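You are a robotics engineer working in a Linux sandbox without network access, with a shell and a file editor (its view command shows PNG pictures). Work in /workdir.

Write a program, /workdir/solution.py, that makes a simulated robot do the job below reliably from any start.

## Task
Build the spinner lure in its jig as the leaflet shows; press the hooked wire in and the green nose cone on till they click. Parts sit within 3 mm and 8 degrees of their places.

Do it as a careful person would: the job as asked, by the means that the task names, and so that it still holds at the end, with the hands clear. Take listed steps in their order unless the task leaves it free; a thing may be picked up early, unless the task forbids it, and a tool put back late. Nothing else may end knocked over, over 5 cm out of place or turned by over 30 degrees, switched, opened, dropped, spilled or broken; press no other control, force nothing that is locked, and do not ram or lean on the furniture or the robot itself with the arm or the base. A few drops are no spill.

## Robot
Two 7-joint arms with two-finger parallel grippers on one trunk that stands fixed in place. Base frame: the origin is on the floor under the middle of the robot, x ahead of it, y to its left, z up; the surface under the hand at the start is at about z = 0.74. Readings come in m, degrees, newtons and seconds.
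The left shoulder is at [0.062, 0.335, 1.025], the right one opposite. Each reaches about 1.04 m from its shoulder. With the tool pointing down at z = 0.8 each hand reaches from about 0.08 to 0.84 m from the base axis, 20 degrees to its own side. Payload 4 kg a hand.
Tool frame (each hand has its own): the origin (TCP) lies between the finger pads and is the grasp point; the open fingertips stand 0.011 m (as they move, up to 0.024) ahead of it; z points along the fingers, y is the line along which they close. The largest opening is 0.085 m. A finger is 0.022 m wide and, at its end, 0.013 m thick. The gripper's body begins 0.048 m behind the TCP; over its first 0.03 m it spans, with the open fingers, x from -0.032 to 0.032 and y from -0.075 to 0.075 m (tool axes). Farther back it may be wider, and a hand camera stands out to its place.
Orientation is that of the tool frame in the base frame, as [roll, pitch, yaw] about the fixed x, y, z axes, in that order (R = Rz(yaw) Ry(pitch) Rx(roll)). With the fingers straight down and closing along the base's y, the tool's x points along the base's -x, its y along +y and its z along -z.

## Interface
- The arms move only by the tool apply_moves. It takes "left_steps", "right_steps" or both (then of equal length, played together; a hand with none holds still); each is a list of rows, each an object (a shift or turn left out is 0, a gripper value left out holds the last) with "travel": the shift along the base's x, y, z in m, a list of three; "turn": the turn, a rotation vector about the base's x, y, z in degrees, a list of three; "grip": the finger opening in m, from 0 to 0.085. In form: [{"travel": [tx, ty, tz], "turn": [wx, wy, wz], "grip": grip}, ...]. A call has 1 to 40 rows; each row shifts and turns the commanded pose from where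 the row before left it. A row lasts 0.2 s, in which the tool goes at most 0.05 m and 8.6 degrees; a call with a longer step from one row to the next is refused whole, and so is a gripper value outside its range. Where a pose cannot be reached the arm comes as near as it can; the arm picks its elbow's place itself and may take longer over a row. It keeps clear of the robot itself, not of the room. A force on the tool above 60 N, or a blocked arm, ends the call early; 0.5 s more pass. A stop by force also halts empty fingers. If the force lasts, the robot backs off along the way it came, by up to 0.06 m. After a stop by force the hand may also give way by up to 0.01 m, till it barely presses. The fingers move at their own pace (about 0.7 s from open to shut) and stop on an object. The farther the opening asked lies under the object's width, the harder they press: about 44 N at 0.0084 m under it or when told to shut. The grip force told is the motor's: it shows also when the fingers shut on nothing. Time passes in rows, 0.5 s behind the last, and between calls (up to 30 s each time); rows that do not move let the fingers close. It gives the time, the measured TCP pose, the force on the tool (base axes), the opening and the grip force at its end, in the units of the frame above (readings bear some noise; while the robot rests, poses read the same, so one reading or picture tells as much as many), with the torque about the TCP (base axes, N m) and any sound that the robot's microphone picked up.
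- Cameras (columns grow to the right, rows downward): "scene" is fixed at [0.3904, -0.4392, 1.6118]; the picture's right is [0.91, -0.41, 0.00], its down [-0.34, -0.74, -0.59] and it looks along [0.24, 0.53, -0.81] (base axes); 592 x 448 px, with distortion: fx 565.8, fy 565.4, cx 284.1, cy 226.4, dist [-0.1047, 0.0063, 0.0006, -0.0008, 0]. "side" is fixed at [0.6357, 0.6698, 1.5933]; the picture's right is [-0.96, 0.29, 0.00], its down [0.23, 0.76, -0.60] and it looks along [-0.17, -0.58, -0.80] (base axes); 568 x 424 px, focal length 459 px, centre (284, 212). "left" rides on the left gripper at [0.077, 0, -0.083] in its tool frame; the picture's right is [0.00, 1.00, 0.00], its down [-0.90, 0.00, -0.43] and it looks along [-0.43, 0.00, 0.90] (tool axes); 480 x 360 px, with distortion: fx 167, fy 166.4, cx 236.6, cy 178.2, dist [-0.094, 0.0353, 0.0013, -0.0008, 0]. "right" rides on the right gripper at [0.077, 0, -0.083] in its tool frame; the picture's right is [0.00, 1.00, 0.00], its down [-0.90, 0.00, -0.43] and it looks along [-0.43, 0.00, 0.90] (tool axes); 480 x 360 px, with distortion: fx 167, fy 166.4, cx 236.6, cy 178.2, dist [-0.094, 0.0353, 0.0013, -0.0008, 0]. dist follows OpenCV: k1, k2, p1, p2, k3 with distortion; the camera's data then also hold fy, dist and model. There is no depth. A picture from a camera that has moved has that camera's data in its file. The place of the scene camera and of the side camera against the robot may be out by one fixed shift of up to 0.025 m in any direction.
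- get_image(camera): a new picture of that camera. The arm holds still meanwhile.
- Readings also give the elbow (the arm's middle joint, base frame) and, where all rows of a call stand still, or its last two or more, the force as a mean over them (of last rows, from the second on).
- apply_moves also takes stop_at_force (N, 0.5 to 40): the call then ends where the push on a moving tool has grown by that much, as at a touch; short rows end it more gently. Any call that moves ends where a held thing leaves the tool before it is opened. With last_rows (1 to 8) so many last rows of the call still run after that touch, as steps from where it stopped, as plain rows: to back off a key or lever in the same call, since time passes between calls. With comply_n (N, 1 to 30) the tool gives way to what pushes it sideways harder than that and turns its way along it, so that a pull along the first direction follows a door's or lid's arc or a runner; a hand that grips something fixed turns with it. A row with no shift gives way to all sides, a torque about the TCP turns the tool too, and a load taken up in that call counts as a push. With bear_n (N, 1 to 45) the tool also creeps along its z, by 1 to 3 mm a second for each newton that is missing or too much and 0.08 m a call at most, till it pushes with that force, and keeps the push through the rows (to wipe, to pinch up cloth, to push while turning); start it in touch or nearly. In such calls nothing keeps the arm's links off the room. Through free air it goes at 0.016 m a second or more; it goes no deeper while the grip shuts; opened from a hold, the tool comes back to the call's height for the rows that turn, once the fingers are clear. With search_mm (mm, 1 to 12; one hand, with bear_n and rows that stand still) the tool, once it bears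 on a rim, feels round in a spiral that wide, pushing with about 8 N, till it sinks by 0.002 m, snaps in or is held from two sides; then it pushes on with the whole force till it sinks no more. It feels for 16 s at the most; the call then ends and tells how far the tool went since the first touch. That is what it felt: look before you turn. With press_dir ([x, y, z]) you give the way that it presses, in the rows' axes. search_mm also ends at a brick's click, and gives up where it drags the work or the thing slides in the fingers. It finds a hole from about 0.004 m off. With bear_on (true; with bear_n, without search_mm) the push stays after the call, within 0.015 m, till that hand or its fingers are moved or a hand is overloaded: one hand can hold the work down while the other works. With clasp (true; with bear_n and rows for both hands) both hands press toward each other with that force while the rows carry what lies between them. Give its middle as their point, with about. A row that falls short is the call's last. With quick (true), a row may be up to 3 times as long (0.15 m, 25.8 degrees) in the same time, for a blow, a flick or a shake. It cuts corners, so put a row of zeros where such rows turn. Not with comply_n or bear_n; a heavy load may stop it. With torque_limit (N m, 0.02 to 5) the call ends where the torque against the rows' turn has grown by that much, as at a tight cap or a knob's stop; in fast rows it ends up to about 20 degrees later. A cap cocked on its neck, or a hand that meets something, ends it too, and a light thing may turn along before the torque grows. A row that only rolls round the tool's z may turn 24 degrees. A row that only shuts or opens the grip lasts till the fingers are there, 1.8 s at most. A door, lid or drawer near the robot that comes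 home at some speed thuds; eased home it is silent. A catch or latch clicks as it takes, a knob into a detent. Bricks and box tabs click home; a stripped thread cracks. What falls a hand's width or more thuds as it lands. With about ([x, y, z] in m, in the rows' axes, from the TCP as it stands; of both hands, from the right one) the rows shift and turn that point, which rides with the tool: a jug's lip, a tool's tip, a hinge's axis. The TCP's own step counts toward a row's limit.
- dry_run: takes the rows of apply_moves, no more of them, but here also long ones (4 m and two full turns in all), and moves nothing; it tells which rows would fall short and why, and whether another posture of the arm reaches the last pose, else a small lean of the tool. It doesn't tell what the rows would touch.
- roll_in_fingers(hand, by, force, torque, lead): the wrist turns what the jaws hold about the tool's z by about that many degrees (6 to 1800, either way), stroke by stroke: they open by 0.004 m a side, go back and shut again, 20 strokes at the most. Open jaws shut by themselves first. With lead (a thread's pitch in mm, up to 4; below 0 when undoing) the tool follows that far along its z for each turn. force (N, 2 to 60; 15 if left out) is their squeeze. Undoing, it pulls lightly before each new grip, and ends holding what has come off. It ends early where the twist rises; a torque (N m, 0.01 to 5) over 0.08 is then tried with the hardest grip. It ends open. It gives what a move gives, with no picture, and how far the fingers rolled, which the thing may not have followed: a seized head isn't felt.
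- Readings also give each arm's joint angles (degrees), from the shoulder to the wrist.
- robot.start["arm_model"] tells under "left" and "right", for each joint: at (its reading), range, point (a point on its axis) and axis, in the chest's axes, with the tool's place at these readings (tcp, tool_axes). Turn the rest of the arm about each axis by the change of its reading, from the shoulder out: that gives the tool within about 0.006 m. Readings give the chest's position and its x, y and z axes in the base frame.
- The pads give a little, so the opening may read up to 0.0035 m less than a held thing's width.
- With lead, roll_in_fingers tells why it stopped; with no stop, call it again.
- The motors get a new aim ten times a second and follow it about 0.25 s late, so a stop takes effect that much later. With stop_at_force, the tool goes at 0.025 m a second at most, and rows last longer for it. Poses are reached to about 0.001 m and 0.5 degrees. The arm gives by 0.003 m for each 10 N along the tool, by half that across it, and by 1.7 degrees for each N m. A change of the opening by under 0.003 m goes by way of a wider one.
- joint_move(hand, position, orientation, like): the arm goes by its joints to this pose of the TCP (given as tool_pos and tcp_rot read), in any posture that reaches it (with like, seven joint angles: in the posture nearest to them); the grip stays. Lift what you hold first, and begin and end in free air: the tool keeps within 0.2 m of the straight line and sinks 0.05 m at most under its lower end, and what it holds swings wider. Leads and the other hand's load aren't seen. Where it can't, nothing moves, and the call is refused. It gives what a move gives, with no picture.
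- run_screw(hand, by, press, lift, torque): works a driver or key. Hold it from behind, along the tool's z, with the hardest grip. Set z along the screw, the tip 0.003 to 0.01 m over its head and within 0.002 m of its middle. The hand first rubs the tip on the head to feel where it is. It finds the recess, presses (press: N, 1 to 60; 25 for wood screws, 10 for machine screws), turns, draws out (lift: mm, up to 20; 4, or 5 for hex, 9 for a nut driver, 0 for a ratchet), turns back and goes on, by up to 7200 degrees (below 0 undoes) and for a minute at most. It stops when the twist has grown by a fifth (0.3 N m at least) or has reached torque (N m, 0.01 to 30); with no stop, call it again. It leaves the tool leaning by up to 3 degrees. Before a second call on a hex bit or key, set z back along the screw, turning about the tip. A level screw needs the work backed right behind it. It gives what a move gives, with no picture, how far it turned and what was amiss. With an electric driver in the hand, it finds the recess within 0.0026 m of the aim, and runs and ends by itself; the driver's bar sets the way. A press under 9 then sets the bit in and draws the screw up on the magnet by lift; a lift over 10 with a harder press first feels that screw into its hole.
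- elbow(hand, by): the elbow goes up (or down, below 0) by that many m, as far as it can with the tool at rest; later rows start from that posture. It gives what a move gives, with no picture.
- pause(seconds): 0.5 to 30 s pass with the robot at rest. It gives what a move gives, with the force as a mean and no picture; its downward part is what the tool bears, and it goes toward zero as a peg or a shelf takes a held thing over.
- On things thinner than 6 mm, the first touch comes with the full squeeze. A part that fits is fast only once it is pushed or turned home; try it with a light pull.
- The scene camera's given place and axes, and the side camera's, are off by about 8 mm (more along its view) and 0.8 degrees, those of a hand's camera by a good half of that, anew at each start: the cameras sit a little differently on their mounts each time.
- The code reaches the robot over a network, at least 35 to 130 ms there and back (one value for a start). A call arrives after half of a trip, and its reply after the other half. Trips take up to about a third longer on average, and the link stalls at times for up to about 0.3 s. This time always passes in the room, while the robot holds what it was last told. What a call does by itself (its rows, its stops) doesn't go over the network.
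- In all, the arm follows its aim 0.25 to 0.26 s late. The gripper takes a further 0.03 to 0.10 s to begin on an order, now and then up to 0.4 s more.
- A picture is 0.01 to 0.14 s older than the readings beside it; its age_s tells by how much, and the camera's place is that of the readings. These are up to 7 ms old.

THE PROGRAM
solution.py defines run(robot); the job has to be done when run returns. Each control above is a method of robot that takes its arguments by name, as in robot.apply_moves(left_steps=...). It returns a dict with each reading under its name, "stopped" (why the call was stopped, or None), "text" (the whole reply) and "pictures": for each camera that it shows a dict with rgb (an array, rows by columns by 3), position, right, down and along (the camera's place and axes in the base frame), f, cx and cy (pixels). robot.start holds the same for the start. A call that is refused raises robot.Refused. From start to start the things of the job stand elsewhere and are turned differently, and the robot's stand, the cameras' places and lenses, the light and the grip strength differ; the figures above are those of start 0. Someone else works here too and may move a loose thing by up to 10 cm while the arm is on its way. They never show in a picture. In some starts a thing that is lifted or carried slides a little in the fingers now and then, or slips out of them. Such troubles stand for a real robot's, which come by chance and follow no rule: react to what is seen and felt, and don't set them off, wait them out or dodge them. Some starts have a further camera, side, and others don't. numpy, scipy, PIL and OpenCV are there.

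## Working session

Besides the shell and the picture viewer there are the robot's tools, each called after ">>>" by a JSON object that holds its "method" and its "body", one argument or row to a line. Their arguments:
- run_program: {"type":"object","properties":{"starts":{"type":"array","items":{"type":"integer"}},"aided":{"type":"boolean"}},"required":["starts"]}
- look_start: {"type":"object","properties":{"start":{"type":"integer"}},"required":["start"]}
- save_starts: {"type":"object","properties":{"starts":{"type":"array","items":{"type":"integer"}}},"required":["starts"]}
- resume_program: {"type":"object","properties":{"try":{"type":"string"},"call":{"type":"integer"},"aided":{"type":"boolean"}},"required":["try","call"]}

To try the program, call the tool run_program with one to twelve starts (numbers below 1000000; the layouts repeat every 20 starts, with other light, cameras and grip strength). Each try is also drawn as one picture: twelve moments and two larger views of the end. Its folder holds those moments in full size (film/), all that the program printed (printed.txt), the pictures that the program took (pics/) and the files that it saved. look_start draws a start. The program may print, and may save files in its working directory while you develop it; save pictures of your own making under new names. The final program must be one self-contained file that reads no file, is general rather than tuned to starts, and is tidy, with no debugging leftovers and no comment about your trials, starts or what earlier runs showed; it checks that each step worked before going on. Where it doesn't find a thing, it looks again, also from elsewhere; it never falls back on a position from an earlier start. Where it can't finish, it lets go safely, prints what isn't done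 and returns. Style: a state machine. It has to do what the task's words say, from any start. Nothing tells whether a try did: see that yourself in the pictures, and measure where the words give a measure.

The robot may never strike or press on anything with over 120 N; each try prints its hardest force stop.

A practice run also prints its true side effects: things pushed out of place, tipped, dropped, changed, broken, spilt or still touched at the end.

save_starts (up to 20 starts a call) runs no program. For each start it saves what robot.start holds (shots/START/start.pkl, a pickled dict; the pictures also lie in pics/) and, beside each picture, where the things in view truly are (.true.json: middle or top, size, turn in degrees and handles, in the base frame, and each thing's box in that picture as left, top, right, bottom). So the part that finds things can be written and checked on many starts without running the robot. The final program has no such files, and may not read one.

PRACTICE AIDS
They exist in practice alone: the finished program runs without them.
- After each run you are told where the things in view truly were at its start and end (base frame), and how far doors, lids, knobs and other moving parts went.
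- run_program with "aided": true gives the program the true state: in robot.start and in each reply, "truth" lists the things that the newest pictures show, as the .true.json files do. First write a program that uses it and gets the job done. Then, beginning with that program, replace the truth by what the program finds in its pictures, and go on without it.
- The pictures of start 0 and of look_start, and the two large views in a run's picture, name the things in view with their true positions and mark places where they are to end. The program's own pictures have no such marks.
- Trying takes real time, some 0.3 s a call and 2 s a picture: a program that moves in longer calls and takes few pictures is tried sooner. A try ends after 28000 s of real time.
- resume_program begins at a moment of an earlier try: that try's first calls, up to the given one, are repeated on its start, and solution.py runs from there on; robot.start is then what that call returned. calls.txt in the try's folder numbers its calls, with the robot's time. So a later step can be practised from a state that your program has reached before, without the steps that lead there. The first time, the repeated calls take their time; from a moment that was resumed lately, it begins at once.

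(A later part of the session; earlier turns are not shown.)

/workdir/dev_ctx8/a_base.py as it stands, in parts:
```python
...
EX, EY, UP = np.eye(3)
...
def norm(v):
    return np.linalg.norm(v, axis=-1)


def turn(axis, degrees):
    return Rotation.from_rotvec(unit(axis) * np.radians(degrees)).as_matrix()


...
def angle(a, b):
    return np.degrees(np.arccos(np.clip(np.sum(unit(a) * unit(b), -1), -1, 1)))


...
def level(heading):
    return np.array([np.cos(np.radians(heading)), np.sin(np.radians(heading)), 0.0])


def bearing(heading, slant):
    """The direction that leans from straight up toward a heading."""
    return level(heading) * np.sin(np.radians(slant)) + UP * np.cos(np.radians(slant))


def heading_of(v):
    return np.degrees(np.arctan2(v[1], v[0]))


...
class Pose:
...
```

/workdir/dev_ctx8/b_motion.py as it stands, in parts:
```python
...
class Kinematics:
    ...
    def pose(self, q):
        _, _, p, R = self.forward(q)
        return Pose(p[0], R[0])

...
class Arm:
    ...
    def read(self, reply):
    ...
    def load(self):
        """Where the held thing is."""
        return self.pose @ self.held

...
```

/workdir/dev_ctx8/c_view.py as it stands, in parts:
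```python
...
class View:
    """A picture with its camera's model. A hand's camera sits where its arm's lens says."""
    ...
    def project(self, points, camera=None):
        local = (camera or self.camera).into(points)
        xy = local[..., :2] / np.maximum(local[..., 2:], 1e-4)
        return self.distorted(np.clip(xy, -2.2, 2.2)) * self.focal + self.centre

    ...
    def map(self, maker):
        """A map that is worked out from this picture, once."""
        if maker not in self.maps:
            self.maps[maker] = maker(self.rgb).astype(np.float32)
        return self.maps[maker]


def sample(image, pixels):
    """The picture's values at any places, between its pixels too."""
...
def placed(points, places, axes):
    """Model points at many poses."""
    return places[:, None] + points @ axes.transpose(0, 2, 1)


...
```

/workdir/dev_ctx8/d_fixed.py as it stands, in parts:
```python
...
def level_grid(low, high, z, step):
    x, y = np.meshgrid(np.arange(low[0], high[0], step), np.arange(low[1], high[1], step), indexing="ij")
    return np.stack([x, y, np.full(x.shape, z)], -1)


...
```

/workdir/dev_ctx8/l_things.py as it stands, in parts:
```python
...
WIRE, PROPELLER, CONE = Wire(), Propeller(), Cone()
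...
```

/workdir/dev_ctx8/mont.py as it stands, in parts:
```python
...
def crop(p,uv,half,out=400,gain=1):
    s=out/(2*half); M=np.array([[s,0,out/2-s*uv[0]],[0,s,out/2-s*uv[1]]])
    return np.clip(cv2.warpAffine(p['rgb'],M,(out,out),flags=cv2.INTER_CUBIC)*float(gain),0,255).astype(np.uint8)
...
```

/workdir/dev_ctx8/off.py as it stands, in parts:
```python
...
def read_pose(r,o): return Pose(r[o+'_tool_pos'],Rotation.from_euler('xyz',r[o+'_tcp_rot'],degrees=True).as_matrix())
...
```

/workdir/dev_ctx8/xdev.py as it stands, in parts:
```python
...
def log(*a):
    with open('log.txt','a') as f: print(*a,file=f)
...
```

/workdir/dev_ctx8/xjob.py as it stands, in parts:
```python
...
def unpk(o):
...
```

View /tmp/a.png

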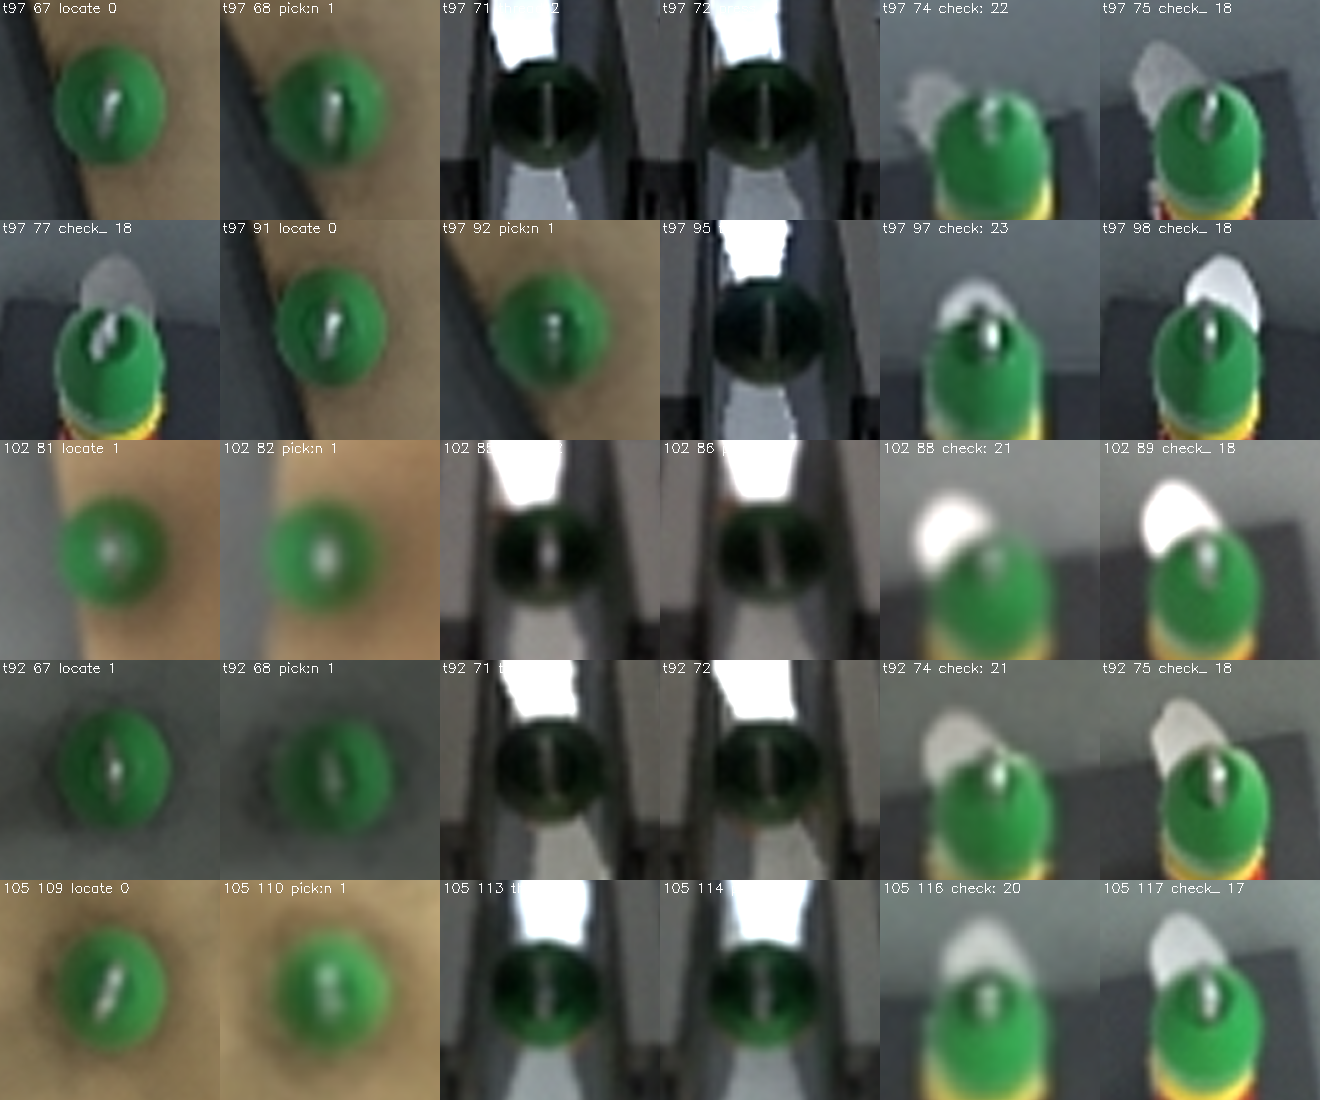

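```bash
cd /workdir/runs; sed -n 84,100p 029_start100/calls.txt | cut -c1-260; cat ../dev/e_wire.py; sed -n 1,200p ../dev/c_view.py
```

```text
84 179.0 s get_image
85 180.7 s apply_moves
86 181.4 s apply_moves
87 182.1 s apply_moves
88 182.9 s apply_moves
89 185.6 s apply_moves
90 186.6 s apply_moves
91 189.9 s joint_move
92 200.6 s joint_move
93 205.4 s joint_move
94 209.8 s joint_move
95 209.9 s get_image
96 214.4 s joint_move
97 214.4 s get_image
98 217.6 s joint_move
99 217.6 s get_image
100 220.9 s joint_move
# ------------------------------------------------------------ the hooked wire
# Its frame has the origin in the collar, z toward the tip and x toward the hook's point.

WIRE_RADIUS, COLLAR_RADIUS, COLLAR_HALF = 0.0015, 0.006, 0.007
WIRE_TIP, WIRE_FOOT, BEND = 0.1145, -0.0605, 0.013


def wire_sketch():
    """Points along the wire's middle with their tangents, the shaft's first."""
    knee = WIRE_FOOT + WIRE_RADIUS + BEND
    shaft = np.r_[np.arange(knee + 0.004, -0.01, 0.004), np.arange(0.012, WIRE_TIP - 0.001, 0.004)]
    leg = np.arange(knee + 0.004, -0.013, 0.004)
    bend = np.radians(np.arange(0, 181, 15))
    points = np.vstack([np.outer(shaft, UP), np.outer(leg, UP) + 2 * BEND * EX,
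                        np.column_stack([BEND - BEND * np.cos(bend), 0 * bend, knee - BEND * np.sin(bend)])])
    tangents = np.vstack([np.tile(UP, (len(shaft) + len(leg), 1)),
                          np.column_stack([np.sin(bend), 0 * bend, -np.cos(bend)])])
    return points, tangents, len(shaft)


WIRE_POINTS, WIRE_TANGENTS, SHAFT_POINTS = wire_sketch()
WIRE_BALLS = np.vstack([np.column_stack([WIRE_POINTS, np.full(len(WIRE_POINTS), 0.002)]),
                        [[0, 0, z, COLLAR_RADIUS + 0.001] for z in (-0.004, 0.004)],
                        [[0, 0, WIRE_TIP - 0.001, 0.002], [2 * BEND, 0, -0.012, 0.002]]])


def shifted(image, dx, dy):
    return cv2.warpAffine(image, np.array([[1, 0, dx], [0, 1, dy]], float), image.shape[1::-1],
                          borderMode=cv2.BORDER_REPLICATE)


def stands_out(core, one_side, other_side):
    """How much a thing differs, in the same way, from what lies on both sides of it."""
    return np.sqrt(np.clip(np.sum((core - one_side) * (core - other_side), -1), 0, None)) / (core.mean(-1) + 25)


def line_field(rgb):
    """For each pixel, how plainly a thin line runs there, as a vector at twice the angle of its normal."""
    smooth, field = blur(rgb, 0.6), 0
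    for direction in range(0, 180, 30):
        dx, dy, _ = level(direction)
        lines = np.maximum(*(stands_out(smooth, shifted(smooth, width * dx, width * dy),
                                        shifted(smooth, -width * dx, -width * dy)) for width in (2.0, 3.4)))
        field = field + lines[..., None] * level(2 * direction)[:2].astype(np.float32)
    field = blur(field, 0.6)
    field *= (norm(field) / (norm(field) ** 2 + 0.1 ** 2))[..., None]
    return 0.5 * field + 0.8 * blur(field, 1.8)


def doubled(tangents):
    x, y = tangents[..., 0], tangents[..., 1]
    return np.stack([y * y - x * x, -2 * x * y], -1) / np.maximum(x * x + y * y, 1e-18)[..., None]


def along_field(view, maker, points, tangents, places, axes):
    """How well a map of directions agrees with each point of a model's lines, at many poses."""
    pixels = view.project(placed(points, places, axes))
    steps = view.project(placed(points + 1e-4 * tangents, places, axes)) - pixels
    return np.sum(sample(view.map(maker), pixels) * doubled(steps), -1)


def overall(sections):
    """A mean of some sections' scores that is high only where all of them are."""
    return np.exp(np.log(np.maximum(sections, -0.1) + 0.15).mean(1)) - 0.15


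def distinctness(score, pose, slide):
    """How much better a thing fits at a pose than slid to either side. A mere straight edge fits all along."""
    scores = score(pose.out(np.outer([0, -1, -0.5, 0.5, 1], slide)), np.tile(pose.R, (5, 1, 1)))
    return scores[0] - scores[1:].mean()


def darkness(rgb):
    """Where the picture is a dark grey, against what lies round about."""
    bright = blur(rgb.max(-1), 0.8)
    ground = blur(cv2.morphologyEx(bright, cv2.MORPH_CLOSE, np.ones((21, 21))), 2)
    return np.clip((0.85 - (bright + 5) / (ground + 5)) / 0.35, 0, 1)


def wire_score(views, pose, hook=True):
    """A measure, for poses near the given one, of how well the pictures show the wire there, or its shaft alone."""
    count = len(WIRE_POINTS) if hook else SHAFT_POINTS
    points, tangents = WIRE_POINTS[:count:2], WIRE_TANGENTS[:count:2]
    collar = np.outer([-0.004, 0, 0.004], UP)
    kinds = np.r_[np.digitize(points[:, 2], [0, 0.06]) + 3 * (points[:, 0] > 0.001) + (points[:, 0] > 0.025), 5, 5, 5]
    sections = kinds[:, None] == np.unique(kinds)
    seen = [view.sees(pose.out(np.vstack([points, collar]))) * min(view.scale(pose.p) / 800, 1.5) for view in views]
    weights = np.sum(seen, 0) @ sections + 2

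    def score(places, axes):
        total = np.zeros((len(places), len(weights)))
        for view, weight in zip(views, seen):
            if weight.any():
                total += np.hstack([along_field(view, line_field, points, tangents, places, axes),
                                    sample(view.map(darkness), view.project(placed(collar, places, axes)))]) * weight @ sections
        return overall((total + 0.3) / weights)

    return score


def match_wire(view, pose, reach):
    sideways = unit(np.cross(UP, pose.into(view.camera.p)))
    points = np.vstack([WIRE_POINTS, np.zeros((2, 3))])
    tangents = np.vstack([WIRE_TANGENTS, UP, sideways])
    radii = np.r_[np.full(len(WIRE_POINTS), WIRE_RADIUS), COLLAR_RADIUS, COLLAR_HALF]
    weights = np.r_[np.ones(len(WIRE_POINTS)), 3, 6]
    keep = view.sees(pose.out(points), 4)
    spots, tangents = pose.out(points[keep]), tangents[keep] @ pose.R.T
    pixels, normals = outline_normals(view, spots, tangents, tangents)
    half = (radii[keep] * view.scale(spots))[:, None, None]
    steps = np.arange(-reach - 0.5, reach + 0.51, 0.5)
    way = normals[:, None]

    def band(offset):
        middle = pixels[:, None] + (steps[:, None] + offset) * way
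        return np.mean([sample(view.rgb, middle + k * way[..., ::-1] * [0.8, -0.8]) for k in (-1, 1)], 0)

    inner = np.maximum(0.4 * half, half - 1.1)
    core, sides = (band(-inner) + band(inner)) / 2, (band(-half - 1.1), band(half + 1.1))
    darker = 2 * core.max(-1) < (sides[0] + sides[1]).max(-1)
    offsets, strength = peaks(steps, stands_out(core, *sides) * np.where(darker | (radii[keep] == WIRE_RADIUS)[:, None], 1, 0.4))
    return points[keep], pixels + offsets[:, None] * normals, normals, weights[keep] * np.clip(strength / 0.1 - 0.7, 0, 1)


def fit_wire(views, pose, shift, turns, hook=True, pivot=0.0):
    """The wire's pose near a guess, and how well the pictures bear it out. It turns about a pivot on its shaft."""
    spread = np.r_[shift * np.ones(3), np.radians(turns)]
    score, guess, collar = wire_score(views, pose, hook), pose @ Pose(pivot * UP), Pose(-pivot * UP)

    def held_back(places, axes):
        steps = np.hstack([guess.into(places), Rotation.from_matrix(guess.R.T @ axes).as_rotvec()])
        return score(places + axes @ collar.p, axes) - 0.008 * np.sum((steps / spread) ** 2, 1)

    def match(view, pose, reach):
        points, marks, normals, weights = match_wire(view, pose @ collar, reach)
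        return collar.out(points), marks, normals, weights * (hook | (points[:, 0] < 0.001))

    found = fit(views, guess, match, (2.5, 1.5, 1.5), spread, climb(held_back, guess, spread)[1])[0] @ collar
    score = wire_score(views, found, hook)
    return found, distinctness(score, found, 0.04 * UP if hook else 0.02 * unit(EX + EY))


def find_wire(views, ground):
    """The places, with scores, where a dark collar with a thin shaft and a hook shows. The likeliest comes first."""
    grid = ground.grid(0.010)
    dark = mosaic(views, darkness, grid)
    blobs = blur(dark, 2) - blur(dark, 5)
    found = []
    for row, column in summits(blobs, 9, 8):
        collar = grid[row, column]
        tries = [(collar + rise * UP, frame(level(heading) + slope * UP, level(heading + side)))
                 for heading in range(0, 360, 3) for side in (90, -90)
                 for rise in (-0.004, 0.005) for slope in (-0.12, 0, 0.12)]
        places, axes = (np.array(a) for a in zip(*tries))
        near = [view for view in views if view.sees(collar[None])[0]]
        scores = np.concatenate([wire_score(near, Pose(collar, axes[i]))(places[i:i + 60], axes[i:i + 60])
                                 for i in range(0, len(places), 60)])
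        pose = Pose(places[scores.argmax()], axes[scores.argmax()])
        found.append((pose, distinctness(wire_score(near, pose), pose, 0.04 * UP)))
    return ground.ranked([fit_wire(views, pose, 0.004, (3, 3, 12)) for pose, _ in ground.ranked(found)[:3]])


def shaft_offset(view, wire, lowest):
    """Where a picture shows the standing wire's bare shaft: a level direction, the offset along it, and a weight."""
    points = wire.out(np.outer(np.arange(max(lowest, WIRE_TIP - 0.04), WIRE_TIP - 0.0015, 0.001), UP))
    sideways = unit(np.cross(wire.z, view.camera.p - wire.p))
    points = points[view.sees(points, 4)]
    if len(points) < 3 or angle(view.camera.p - points[0], wire.z) < 20:
        return sideways, 0.0, 0.0
    steps = np.arange(-6, 6.01, 0.25) * MM
    beside = WIRE_RADIUS + 1.3 / view.scale(points[0])

    def band(offset):
        return sample(view.rgb, view.project(points[:, None] + (steps[:, None] + offset) * sideways))

    sides = band(-beside), band(beside)
    plain = np.minimum(np.mean([stands_out(band(k * MM), *sides) for k in (-0.8, 0, 0.8)], 0), 0.3).mean(0)
    offsets, strength = peaks(steps, (ndimage.gaussian_filter1d(plain, 1.5) * np.exp(-(steps / 0.0033) ** 2))[None])
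    return sideways, offsets[0], float(np.clip(strength[0] / 0.04 - 0.5, 0, 1))


def fit_shaft(views, wire, lowest):
    """The standing wire, shifted to where the pictures show its shaft above a height in its frame."""
    ways, offsets, weights = (np.array(a) for a in zip(*(shaft_offset(view, wire, lowest) for view in views)))
    weighted = ways.T * weights
    return wire.moved(np.linalg.solve(weighted @ ways + 0.05 * np.eye(3), weighted @ offsets)), weights.sum()


# -------------------------------------------------------------------- cameras

class View:
    """A picture with its camera's model. A hand's camera sits where its arm's lens says."""

    def __init__(self, picture, arm=None):
        self.rgb = picture["rgb"].astype(np.float32)
        self.focal = np.array([picture["f"], picture.get("fy", picture["f"])])
        self.centre = np.array([picture["cx"], picture["cy"]]) - 0.5
        self.dist = np.array(picture.get("dist", np.zeros(5)), float)
        self.given = Pose(picture["position"], frame(picture["along"], picture["right"]))
        self.arm, self.free, self.maps = arm, (None, None), {}
        if arm is not None:
            self.tool, self.gap = arm.pose, arm.gap
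            self.other_arm = arm.other.shape()

    @property
    def camera(self):
        return self.given if self.arm is None else self.tool @ self.arm.lens

    def from_tool(self, tool):
        """What this camera would have in view with the tool elsewhere."""
        self.open_room()
        view = copy.copy(self)
        view.tool, view.other_arm = tool, self.arm.other.shape()
        return view

    def distorted(self, xy):
        k1, k2, p1, p2, k3 = self.dist
        x, y = xy[..., 0], xy[..., 1]
        r = x * x + y * y
        gain = 1 + r * (k1 + r * (k2 + r * k3))
        return np.stack([x * gain + 2 * p1 * x * y + p2 * (r + 2 * x * x),
                         y * gain + p1 * (r + 2 * y * y) + 2 * p2 * x * y], -1)

    def project(self, points, camera=None):
        local = (camera or self.camera).into(points)
        xy = local[..., :2] / np.maximum(local[..., 2:], 1e-4)
        return self.distorted(np.clip(xy, -2.2, 2.2)) * self.focal + self.centre

    def rays(self, pixels):
        target = (np.asarray(pixels, float) - self.centre) / self.focal
        xy = target.copy()
        for _ in range(12):
            xy += 0.8 * (target - self.distorted(xy))
        return unit(np.concatenate([xy, np.ones_like(xy[..., :1])], -1) @ self.camera.R.T)

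    def on_plane(self, pixels, z):
        rays, origin = self.rays(pixels), self.camera.p
        return origin + rays * (z - origin[2]) / np.minimum(rays[..., 2:], -1e-6)

    def hand_mask(self):
        """The pixels that the camera's own hand covers."""
        half, tip = self.gap / 2, tip_reach(self.gap)
        pieces = [[(0.038, y, z) for y in (-0.04, 0.04) for z in (-0.052, -0.085)]]
        for s in (-1, 1):
            pieces.append([(x, s * (half + y), tip - z) for x in (-0.011, 0.011) for y in (0, 0.008) for z in (0, 0.04)]
                          + [(x, s * (half + 0.015), tip - 0.03) for x in (-0.009, 0.009)])
            pieces.append([(x, s * (half + y), tip - z) for x in (-0.014, 0.019)
                           for y, z in ((0.002, 0.04), (0.014, 0.035), (0.03, 0.05))]
                          + [(0.02, s * y, -0.07) for y in (0.004, 0.05)] + [(0.0, s * 0.075, -0.06)])
        mask = np.zeros(self.rgb.shape[:2], np.uint8)
        for piece in pieces:
            corners = self.project(np.array(piece), self.arm.lens)
            cv2.fillConvexPoly(mask, cv2.convexHull(np.round(corners).astype(np.int32)), 1)
        return mask

    def open_room(self):
        """For each pixel, how far off the camera's own hand and the picture's border are."""
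        if self.free[0] is not self.arm.lens:
            hidden = self.hand_mask()
            hidden[0], hidden[-1], hidden[:, 0], hidden[:, -1] = 1, 1, 1, 1
            self.free = (self.arm.lens, cv2.distanceTransform(1 - hidden, cv2.DIST_L2, 3))
        return self.free[1]

    def sees(self, points, margin=3, solid=True):
        """Which points are in the picture, not behind its hand, nor (if solid) the other arm or a leaflet."""
        local = self.camera.into(points)
        ahead = (local[..., 2] > 0.02) & (norm(local[..., :2]) < 2.1 * local[..., 2])
        clear = ahead & (sample(self.open_room(), self.project(points)) > margin)
        if solid and clear.any():
            balls, fingers = self.other_arm
            spots, centres = local[clear], self.camera.into(balls[:, :3])
            nearest = unit(spots) @ centres.T
            along = np.clip(nearest, 0, norm(spots)[:, None])
            hidden = np.any(np.sum(centres ** 2, 1) - 2 * along * nearest + along ** 2 < balls[:, 3] ** 2, -1)
            for box in (*fingers, *self.arm.room.screens.values()):
                hidden |= behind_box(self.camera.p, points[clear], *box)
            clear[clear.copy()] = ~hidden
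        return clear

    def scale(self, points):
        """Pixels to the metre at these points."""
        return self.focal[0] / np.maximum(self.camera.into(points)[..., 2], 0.02)

    def map(self, maker):
        """A map that is worked out from this picture, once."""
        if maker not in self.maps:
            self.maps[maker] = maker(self.rgb).astype(np.float32)
        return self.maps[maker]


def sample(image, pixels):
    """The picture's values at any places, between its pixels too."""
    flat = np.asarray(pixels, np.float32).reshape(-1, 2)
    if len(flat) == 0:
        return np.zeros((*np.shape(pixels)[:-1], *image.shape[2:]), np.float32)
    padded = np.resize(flat, (-(-len(flat) // 512), 512, 2))
    values = cv2.remap(image, padded, None, cv2.INTER_LINEAR, borderMode=cv2.BORDER_REPLICATE)
    return values.reshape(-1, *image.shape[2:])[:len(flat)].reshape(*np.shape(pixels)[:-1], *image.shape[2:])


def outline_normals(view, points, tangents, outward):
    """An outline's pixels, and the outward normals there, in a picture."""
    pixels = view.project(points)
    normals = unit(view.project(points + 1e-4 * tangents) - pixels)[:, ::-1] * [1, -1]
    side = np.sum(normals * (view.project(points + 1e-4 * outward) - pixels), 1)
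    return pixels, normals * np.where(side < 0, -1, 1)[:, None]


def profiles(image, pixels, normals, reach):
    """The picture along each normal in half pixels, smoothed a little along the outline."""
    steps = np.arange(-reach, reach + 0.01, 0.5)
    lines = pixels[:, None] + steps[:, None] * normals[:, None]
    sideways = normals[:, None, ::-1] * [0.7, -0.7]
    return steps, np.mean([sample(image, lines + k * sideways) for k in (-1, 0, 1)], 0)


def peaks(steps, scores):
    """Where each row of scores is highest, between the steps too, and how high it is."""
    best = np.clip(scores.argmax(1), 1, scores.shape[1] - 2)
    a, b, c = (scores[np.arange(len(best)), best + k] for k in (-1, 0, 1))
    shift = np.clip(0.5 * (a - c) / np.minimum(a - 2 * b + c, -1e-9), -1, 1)
    return steps[best] + shift * (steps[1] - steps[0]), b


def falling_edges(image, pixels, normals, reach):
    """The places near an outline where a picture falls most steeply outward, and by how much."""
    steps, values = profiles(image, pixels, normals, reach + 1.5)
    fall = values[:, :-6] + values[:, 1:-5] + values[:, 2:-4] - values[:, 4:-2] - values[:, 5:-1] - values[:, 6:]
    offsets, strength = peaks(steps[3:-3], fall / 3)
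    return pixels + offsets[:, None] * normals, strength


def blur(image, sigma):
    return cv2.GaussianBlur(image, (0, 0), sigma)


def climb(score, pose, spread, rounds=12, count=250):
    """Search round a pose, along and about its own axes, for the one that scores best."""
    random = np.random.default_rng(1)
    mean, cover = np.zeros(6), np.diag(np.square(spread))
    best = (-np.inf, pose)
    for _ in range(rounds):
        steps = random.multivariate_normal(mean, cover, count)
        steps[0] = mean
        places, axes = pose.out(steps[:, :3]), pose.R @ Rotation.from_rotvec(steps[:, 3:]).as_matrix()
        scores = score(places, axes)
        top = np.argsort(-scores)[:count // 8]
        if scores[top[0]] > best[0]:
            best = (scores[top[0]], Pose(places[top[0]], axes[top[0]]))
        mean = steps[top].mean(0)
        cover = 0.3 * cover + 0.8 * np.cov(steps[top].T)
    return best


def placed(points, places, axes):
    """Model points at many poses."""
    return places[:, None] + points @ axes.transpose(0, 2, 1)


def fit(views, pose, match, reaches, slack, start=None):
    """Move a model till its points lie on the marks that match() finds for them in the pictures.

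    match(view, pose, reach) gives model points, their marks, the normals there and weights.
    slack is how far the model may well be off the pose, along and about its own axes.
    Gives the pose, and the weight of the marks that agree with it in each picture.
    """
    start = pose.inv() @ (start or pose)
    x = np.r_[start.p, Rotation.from_matrix(start.R).as_rotvec()]

    def moved(x):
        return pose @ Pose(x[:3], rotvec(x[3:]))

    def misfit(x):
        return [np.sum((view.project(moved(x).out(points)) - marks) * normals, 1)
                for view, (points, marks, normals, _) in zip(views, found)]

    for reach in reaches:
        found = [match(view, moved(x), reach) for view in views]
        weights = np.concatenate([f[3] for f in found])
        for width in np.array([1.0, 0.5, 0.3, 0.25]) * max(reach, 1.6):
            error = np.concatenate(misfit(x))
            J = np.column_stack([np.concatenate(misfit(x + 1e-5 * e)) - error for e in np.eye(6)]) / 1e-5
            trust = weights / (1 + (error / width) ** 2) ** 2
            prior = 1 / np.square(slack)
            x = x - np.linalg.solve(J.T @ (J * trust[:, None]) + np.diag(prior), J.T @ (trust * error) + prior * x)
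    return moved(x), np.array([np.sum(f[3] * (np.abs(error) < 0.9)) for f, error in zip(found, misfit(x))])
```

View /workdir/runs/029_start100/film.png

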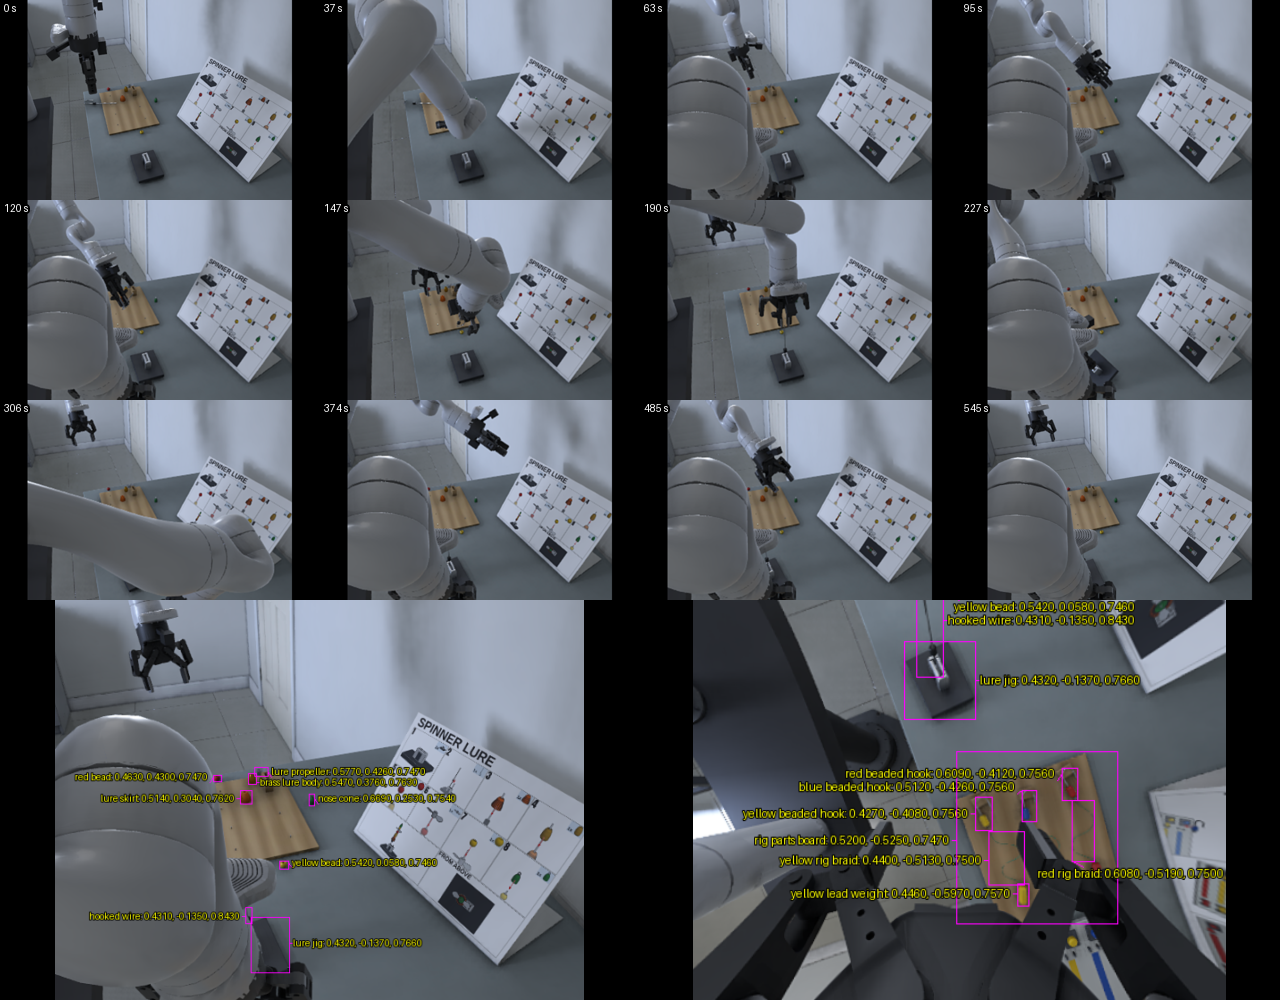

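```bash
cd /workdir/runs; for d in 0[12][0-9]_start*; do [ -f $d/log.txt ] && awk -v d=$d '/^[a-z_]+:/{s=$1" "$2} /!!/{ if ($0 ~ /left the|has left/) print d, s, substr($0,1,60)}' $d/log.txt; done | grep -v "^01[0-6]" | cut -c1-110; echo; grep -h -A7 "^insert" 029_start10[1-4]/log.txt | grep -E "stop|snap|pressed" | cut -c1-120; ls -d 0[12][0-9]_start* | grep -v "^01[0-6]" | wc -l
```

```text
017_start20 thread:nose cone   !! the left arm was stopped: stopped (left hand): the held
020_start20 thread:propeller c260   !! the left arm was stopped: stopped (left hand): the held
020_start48 pick:hooked wire   !! the hooked wire has left the left hand
021_start51 thread:red bead   !! the left arm was stopped: stopped (left hand): the held
021_start51 thread:red bead   !! the left arm was stopped: stopped (left hand): the held
021_start52 thread:brass body   !! the left arm was stopped: stopped (left hand): the held
021_start58 thread:red bead   !! the left arm was stopped: stopped (left hand): the held
024_start70 thread:yellow bead   !! the yellow bead has left the left hand
024_start70 thread:nose cone   !! the left arm was stopped: stopped (left hand): the held
024_start70 thread:nose cone   !! the left arm was stopped: stopped (left hand): the held
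024_start76 thread:propeller c235   !! the left arm was stopped: stopped (left hand): the held
024_start77 thread:nose cone   !! the left arm was stopped: stopped (left hand): the held
025_start20 thread:yellow bead   !! the left arm was stopped: stopped (left hand): the held
025_start51 thread:orange skirt   !! the left arm was stopped: stopped (left hand): the held
025_start51 thread:brass body   !! the left arm was stopped: stopped (left hand): the held
025_start51 thread:red bead   !! the left arm was stopped: stopped (left hand): the held
025_start70 thread:brass body   !! the left arm was stopped: stopped (left hand): the held
025_start80 thread:nose cone   !! the left arm was stopped: stopped (left hand): the held
025_start81 thread:propeller c252   !! the left arm was stopped: stopped (left hand): the held
026_start20 pick:brass body   !! the brass body has left the left hand
026_start20 thread:propeller c346   !! the left arm was stopped: stopped (left hand): the held
026_start51 thread:brass body   !! the left arm was stopped: stopped (left hand): the held
026_start51 thread:red bead   !! the left arm was stopped: stopped (left hand): the held
026_start83 hand_over:hooked wire   !! the left arm was stopped: stopped (left hand): the held
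026_start83 hand_over:hooked wire   !! the hooked wire has left the left hand
026_start83 hand_over:hooked wire   !! the hooked wire has left the left hand
026_start85 thread:propeller c292   !! the left arm was stopped: stopped (left hand): the held
027_start51 thread:orange skirt   !! the orange skirt has left the left hand
027_start51 thread:red bead   !! the left arm was stopped: stopped (left hand): the held
027_start51 thread:nose cone   !! the left arm was stopped: stopped (left hand): the held
027_start85 thread:brass body   !! the left arm was stopped: stopped (left hand): the held
028_start100 thread:brass body   !! the left arm was stopped: stopped (left hand): the held
028_start94 set_aside:propeller c274   !! the left arm was stopped: stopped (left hand): the held
028_start97 pick:brass body   !! the brass body has left the left hand
028_start98 pick:brass body   !! the brass body has left the left hand
028_start98 thread:red bead   !! the red bead has left the left hand
029_start100 insert:hooked wire   !! the hooked wire has left the right hand
029_start105 thread:brass body   !! the left arm was stopped: stopped (left hand): the held
029_start105 set_aside:brass body   !! the left arm was stopped: stopped (left hand): the held
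029_start105 thread:yellow bead   !! the left arm was stopped: stopped (left hand): the held
029_start96 thread:orange skirt   !! the left arm was stopped: stopped (left hand): the held

    r  snap short 2.2 F [-0.1 -0.6  3.4] load [ 360.5 -152.1  814.4] 
  pressed True [ 360.4 -152.2  814.4] 33.4
    r  snap short 1.0 F [-1.  -0.5  2.1] load [ 410.3 -251.4  815.8] 
  pressed True [ 410.3 -251.4  815.8] 23.4
    r  snap short 3.3 F [-1.6  0.1  4.2] load [ 510.2 -250.9  816.2] 
  pressed True [ 509.9 -251.   816.2] 18.6
    r  snap short 1.0 F [ 0.7 -0.1  3.1] load [ 410.6 -152.4  816. ] 
  pressed True [ 410.4 -152.4  816. ] 20.7
69
```

```bash
cd /workdir/dev; cat > /tmp/eyeset.py <<'E'
exec(open('/workdir/dev/off.py').read())
out=[]
for d in sorted(glob.glob('/workdir/runs/02[0-9]_start*')):
    try: S=pickle.load(open(sorted(glob.glob(d+'/s0*.pkl'))[-1],'rb')); lens=unpk(S['arms'][0])['lens']
    except Exception as e: continue
    for f in sorted(glob.glob(d+'/p[0-9]*.pkl'))[-22:]:
        p=pickle.load(open(f,'rb'))
        if p['cam']!='left' or 'nose cone' not in p['tag'] or 'nose cone' not in p['truth']: continue
        t=p['truth']['nose cone']
        if t['tilt']>3: continue
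        P=np.array(t['centre']); cam=read_pose(p['read'],'left')@lens
        if angle(cam.p-P,UP)<28 and norm(cam.p-P)<.22:
            out.append(dict(run=os.path.basename(d),f=f[-7:-4],tag=p['tag'].split(':')[0],pic={k:p[k] for k in('rgb','f','fy','cx','cy','dist') if k in p},cam=(cam.p,cam.R),P=P,yaw=t['yaw']))
pickle.dump(out,open('/tmp/eye.pkl','wb')); import collections; print(len(out),collections.Counter(o['tag'] for o in out))
E
python3 /tmp/eyeset.py; df -h /workdir | tail -1
```

```text
259 Counter({'locate': 60, 'thread': 50, 'pick': 48, 'check': 47, 'check_blades': 43, 'press_cone': 9, 'search': 1, 'set_aside': 1})
/dev/vda        252G  7.5G   74G  10% /
```

```bash
cd /workdir/dev; cat > /tmp/eye.py <<'E'
exec(open('/workdir/dev/off.py').read())
D=pickle.load(open('/tmp/eye.pkl','rb'))
class V0(View):
    def __init__(s,o):
        p=dict(o['pic']); c=Pose(*o['cam']); p.update(position=c.p,along=c.z,right=c.x); View.__init__(s,p)
    def sees(s,p,*a,**k): return np.ones(len(p),bool)
def make(feature,rad,lift,side,span,reach,usemin,smooth=8):
    def f(views,pose,half):
        arc=np.array([rad*bearing(0,s)+(half+lift)*UP for s in np.linspace(-span,span,11)])
        places=pose.out(level_grid((-reach,-reach),(reach+.0001,reach+.0001),0,.0003).reshape(-1,3))
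        def score(axes):
            tot=0
            for v in views:
                m,a,b=(sample(v.map(feature),v.project(placed(arc+k*side*EY,places,axes[None]))) for k in(0,1,-1))
                tot=tot+((m-np.maximum(a,b)).mean(1) if usemin==1 else np.minimum((m-a).mean(1),(m-b).mean(1)) if usemin==2 else np.sqrt(np.clip(m-np.maximum(a,b),0,None)).mean(1) if usemin==3 else (m-(a+b)/2).mean(1))
            return tot.max()
        turns=[pose.R@turn(UP,h) for h in range(-90,90,2)]
        sc=ndimage.gaussian_filter1d(np.repeat([score(a) for a in turns],2),smooth,mode='wrap')
        return Pose(pose.p,pose.R@turn(UP,sc.argmax()-90.5))
    return f
def red(rgb): return rgb[...,0]
def logred(rgb): return np.log(rgb[...,0]+10)
def rb(rgb): return (rgb[...,0]+rgb[...,2])/(2*rgb[...,1]+20)
def test(name,f,off=.002,tags=('locate','pick','thread','press_cone','check','check_blades')):
    rng=np.random.default_rng(0); E={}
    for o in D:
        if o['tag'] not in tags: continue
        v=V0(o); P=Pose(o['P']+off*level(rng.uniform(0,360))*rng.uniform(0.3,1))
        r=f([v],P,CONE.half); e=(heading_of(r.x)-o['yaw']+90)%180-90
        E.setdefault(o['tag'].replace('press_cone','thread'),[]).append((abs(e),o['run'][:3]+o['run'][9:],o['f']))
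    print(name,' | '.join('%s med %.1f p90 %.1f max %.0f >5:%d'%(k[:7],np.median([a[0] for a in e]),np.percentile([a[0] for a in e],90),max(e)[0],sum(a[0]>5 for a in e)) for k,e in E.items()),flush=True)
    return E
if __name__=='__main__':
    T=('locate','thread','press_cone')
    test('old0',fit_eye,0,T); test('old2',fit_eye,.002,T)
    for nm,ft in (('pog',pale_on_green),('logred',logred)):
        for um in (1,3):
            test('%s %d'%(nm,um),make(ft,.004,.002,.0017,80,.0024,um),.002,T)
E
time python3 /tmp/eye.py
```

```text
old0 locate med 1.0 p90 3.1 max 41 >5:2 | thread med 1.0 p90 3.0 max 4 >5:0
old2 locate med 1.0 p90 3.1 max 51 >5:2 | thread med 1.0 p90 4.2 max 39 >5:4
pog 1 locate med 0.5 p90 3.5 max 64 >5:4 | thread med 1.5 p90 3.5 max 8 >5:3
pog 3 locate med 0.5 p90 3.5 max 64 >5:4 | thread med 1.5 p90 3.5 max 6 >5:1
logred 1 locate med 1.5 p90 5.5 max 70 >5:7 | thread med 1.5 p90 5.5 max 12 >5:7
logred 3 locate med 1.5 p90 3.5 max 70 >5:5 | thread med 1.5 p90 4.5 max 10 >5:5
real	1m21.916s
user	1m21.883s
sys	0m0.216s
```

```bash
cd /workdir/dev; cat > /tmp/eye2.py <<'E'
__name__='x'
exec(open('/tmp/eye.py').read())
T=('locate','thread','press_cone')
k=int(sys.argv[1])
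cfg=[('pog',pale_on_green,.004,.002,.0022,80,2),('pog',pale_on_green,.003,.003,.002,90,2),('pog',pale_on_green,.003,.003,.002,90,3),('pog',pale_on_green,.0045,.002,.0022,70,3),('rb',rb,.004,.002,.0022,80,3),('rb',rb,.004,.002,.0022,80,2),('pog',pale_on_green,.004,.002,.0026,80,3),('pog',pale_on_green,.004,.002,.0022,55,3)]
for c in cfg[k::2]:
    E=test(str((c[0],)+c[2:]),make(c[1],*c[2:6],.0024,c[6]),.002,T)
    print('    ',[a for e in E.values() for a in sorted(e)[::-1][:4] if a[0]>5])
E
python3 /tmp/eye2.py 0 > /tmp/e0 & python3 /tmp/eye2.py 1 > /tmp/e1; wait; cat /tmp/e0 /tmp/e1 | sed 's/np.float64//g' | cut -c1-260
```

```text
('pog', 0.004, 0.002, 0.0022, 80, 2) locate med 0.5 p90 3.5 max 70 >5:4 | thread med 1.5 p90 3.5 max 6 >5:2
     [((69.5), '02165', '066'), ((40.5), '02477', '075'), ((16.5), '02751', '150'), ((12.5), '02751', '159'), ((5.5), '02158', '094'), ((5.5), '02044', '077')]
('pog', 0.003, 0.003, 0.002, 90, 3) locate med 0.5 p90 2.6 max 68 >5:2 | thread med 1.5 p90 3.7 max 6 >5:2
     [((67.5), '02165', '066'), ((23.5), '02477', '075'), ((6.5), '02893', '067'), ((5.5), '02451', '111')]
('rb', 0.004, 0.002, 0.0022, 80, 3) locate med 0.5 p90 2.5 max 68 >5:4 | thread med 1.5 p90 4.5 max 8 >5:5
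     [((67.5), '02165', '066'), ((27.5), '02477', '075'), ((11.5), '02751', '150'), ((6.5), '02751', '159'), ((7.5), '02893', '067'), ((6.5), '02451', '111'), ((5.5), '029102', '086'), ((5.5), '029101', '069')]
('pog', 0.004, 0.002, 0.0026, 80, 3) locate med 0.5 p90 3.5 max 72 >5:5 | thread med 1.5 p90 5.5 max 10 >5:11
     [((71.5), '02165', '066'), ((33.5), '02477', '075'), ((18.5), '02751', '150'), ((12.5), '02751', '152'), ((9.5), '02893', '067'), ((6.5), '029103', '069'), ((6.5), '029103', '068'), ((6.5), '029102', '086')]
('pog', 0.003, 0.003, 0.002, 90, 2) locate med 0.5 p90 2.6 max 68 >5:4 | thread med 1.5 p90 3.5 max 6 >5:1
     [((67.5), '02165', '066'), ((28.5), '02477', '075'), ((6.5), '02751', '150'), ((5.5), '02751', '159'), ((5.5), '02893', '067')]
('pog', 0.0045, 0.002, 0.0022, 70, 3) locate med 1.5 p90 3.5 max 72 >5:4 | thread med 1.5 p90 4.5 max 8 >5:4
     [((71.5), '02165', '066'), ((30.5), '02477', '075'), ((11.5), '02751', '150'), ((5.5), '02751', '159'), ((7.5), '02893', '067'), ((6.5), '02451', '111'), ((6.5), '02158', '094'), ((5.5), '029102', '086')]
('rb', 0.004, 0.002, 0.0022, 80, 2) locate med 0.5 p90 3.7 max 72 >5:6 | thread med 1.5 p90 3.5 max 6 >5:1
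     [((72.5), '02165', '066'), ((37.5), '02477', '075'), ((17.5), '02751', '150'), ((13.5), '02751', '159'), ((5.5), '02158', '094')]
('pog', 0.004, 0.002, 0.0022, 55, 3) locate med 0.5 p90 2.6 max 72 >5:3 | thread med 1.5 p90 3.5 max 8 >5:3
     [((71.5), '02165', '066'), ((29.5), '02477', '075'), ((5.5), '02751', '150'), ((7.5), '02893', '067'), ((6.5), '02451', '111'), ((5.5), '029102', '086')]
```

```bash
cd /workdir/dev; cat > /tmp/a.py <<'E'
__name__='x'
exec(open('/tmp/eye.py').read())
ims=[]
want=[('021_start65','066'),('024_start77','075'),('027_start51','150'),('028_start93','067'),('024_start51','111'),('021_start58','094'),('029_start102','086'),('020_start44','077')]
for o in D:
    if (o['run'],o['f']) in want:
        v=V0(o); P=o['P']; arc=Pose(P,turn(UP,o['yaw'])).out([.003*bearing(0,s)+(CONE.half+.003)*UP for s in (-90,0,90)])
        a=crop(v,P+.011*UP,.012,200,pts=[arc]); b=crop(v,P+.011*UP,.012,200,gain=250,img=v.map(pale_on_green)); cv2.putText(a,o['run']+' '+o['tag'],(2,12),0,.4,(255,255,255)); ims.append(np.vstack([a,b]))
cv2.imwrite('/tmp/a.png',np.hstack(ims)[...,::-1])
E
python3 /tmp/a.py
```

```text
(no output)
```

View /tmp/a.png

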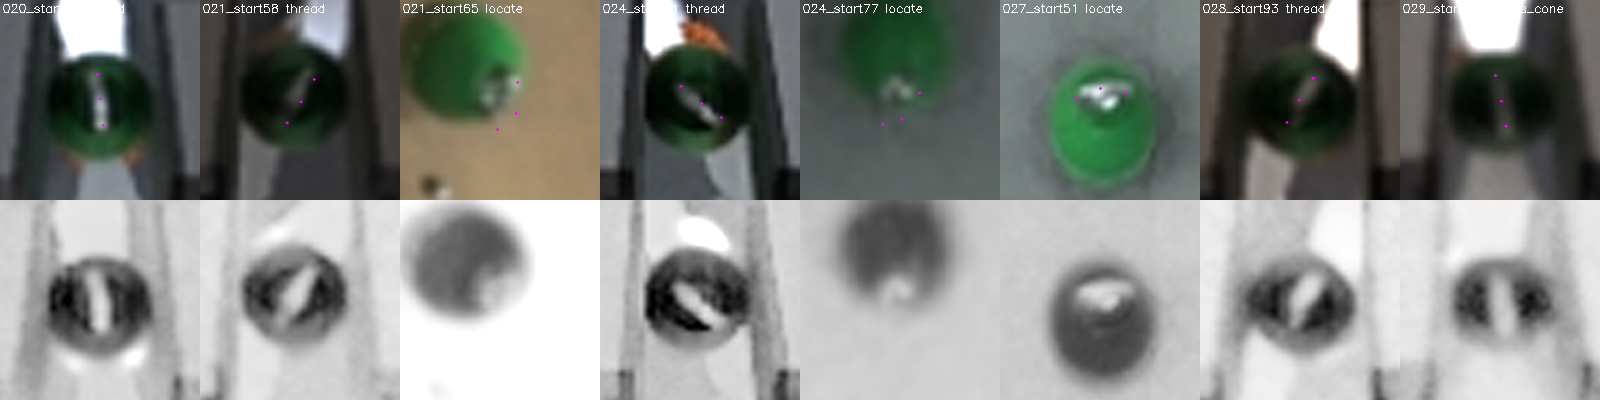

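```bash
cd /workdir/dev; cat > /tmp/eye3.py <<'E'
__name__='x'
exec(open('/tmp/eye.py').read())
T=('locate','thread','press_cone','pick')
def make2(rad,lift,side,w,smooth,reach=.0024):
    def f(views,pose,half):
        arc=np.array([rad*bearing(0,s)+(half+lift)*UP for s in np.linspace(-90,90,9)])
        places=pose.out(level_grid((-reach,-reach),(reach+.0001,reach+.0001),0,.0003).reshape(-1,3))
        def score(axes):
            m,a,b=(sum(sample(v.map(pale_on_green),v.project(placed(arc+k*side*EY,places,axes[None]))).sum(1) for v in views) for k in(0,1,-1))
            return (m-(a+b)/2-w*np.abs(a-b)).max()
        turns=[pose.R@turn(UP,h) for h in range(-90,90,2)]
        sc=ndimage.gaussian_filter1d(np.repeat([score(a) for a in turns],2),smooth,mode='wrap')
        return Pose(pose.p,pose.R@turn(UP,sc.argmax()-90.5))
    return f
k=int(sys.argv[1])
cfg=[(.003,.003,.002,.25,8),(.003,.003,.002,.5,12),(.003,.003,.002,.25,14),(.0035,.003,.0018,.35,10),(.003,.003,.0016,.35,10),(.0027,.003,.002,.35,10)]
for c in cfg[k::2]:
    E=test(str(c),make2(*c),.0022,T)
    print('    ',[a for k,e in E.items() for a in sorted(e)[::-1][:4] if a[0]>4 and k!='locate'])
E
python3 /tmp/eye3.py 0 > /tmp/e0 & python3 /tmp/eye3.py 1 > /tmp/e1; wait; cat /tmp/e0 /tmp/e1 | sed 's/np.float64//g' | cut -c1-260
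```

```text
(0.003, 0.003, 0.002, 0.25, 8) locate med 0.5 p90 2.6 max 70 >5:2 | pick med 1.5 p90 3.5 max 4 >5:0 | thread med 1.5 p90 3.5 max 4 >5:0
     [((4.5), '02996', '077'), ((4.5), '02992', '068'), ((4.5), '029106', '065'), ((4.5), '02893', '067'), ((4.5), '02155', '066')]
(0.003, 0.003, 0.002, 0.25, 14) locate med 0.5 p90 2.6 max 32 >5:3 | pick med 1.5 p90 2.8 max 4 >5:0 | thread med 1.5 p90 2.7 max 4 >5:0
     [((4.5), '02996', '077'), ((4.5), '029106', '065'), ((4.5), '02155', '066')]
(0.003, 0.003, 0.0016, 0.35, 10) locate med 0.5 p90 2.6 max 68 >5:2 | pick med 1.5 p90 3.5 max 6 >5:2 | thread med 1.5 p90 2.7 max 6 >5:2
     [((5.5), '02996', '077'), ((5.5), '029106', '065'), ((4.5), '02788', '069'), ((4.5), '02582', '065'), ((6.5), '02893', '067'), ((6.5), '02155', '066'), ((4.5), '029102', '085')]
(0.003, 0.003, 0.002, 0.5, 12) locate med 0.5 p90 2.6 max 70 >5:4 | pick med 1.5 p90 3.5 max 4 >5:0 | thread med 1.5 p90 3.5 max 4 >5:0
     [((4.5), '02996', '077'), ((4.5), '029106', '065'), ((4.5), '02893', '067'), ((4.5), '02155', '066')]
(0.0035, 0.003, 0.0018, 0.35, 10) locate med 0.5 p90 2.6 max 70 >5:4 | pick med 1.5 p90 3.5 max 6 >5:1 | thread med 1.5 p90 2.7 max 4 >5:0
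     [((5.5), '029106', '065'), ((4.5), '02996', '077'), ((4.5), '02476', '073'), ((4.5), '02155', '066')]
(0.0027, 0.003, 0.002, 0.35, 10) locate med 0.5 p90 2.6 max 70 >5:2 | pick med 1.5 p90 3.5 max 4 >5:0 | thread med 1.5 p90 3.5 max 6 >5:1
     [((4.5), '02996', '077'), ((4.5), '029106', '065'), ((5.5), '02893', '067'), ((4.5), '029102', '085'), ((4.5), '02451', '111'), ((4.5), '02155', '066')]
```

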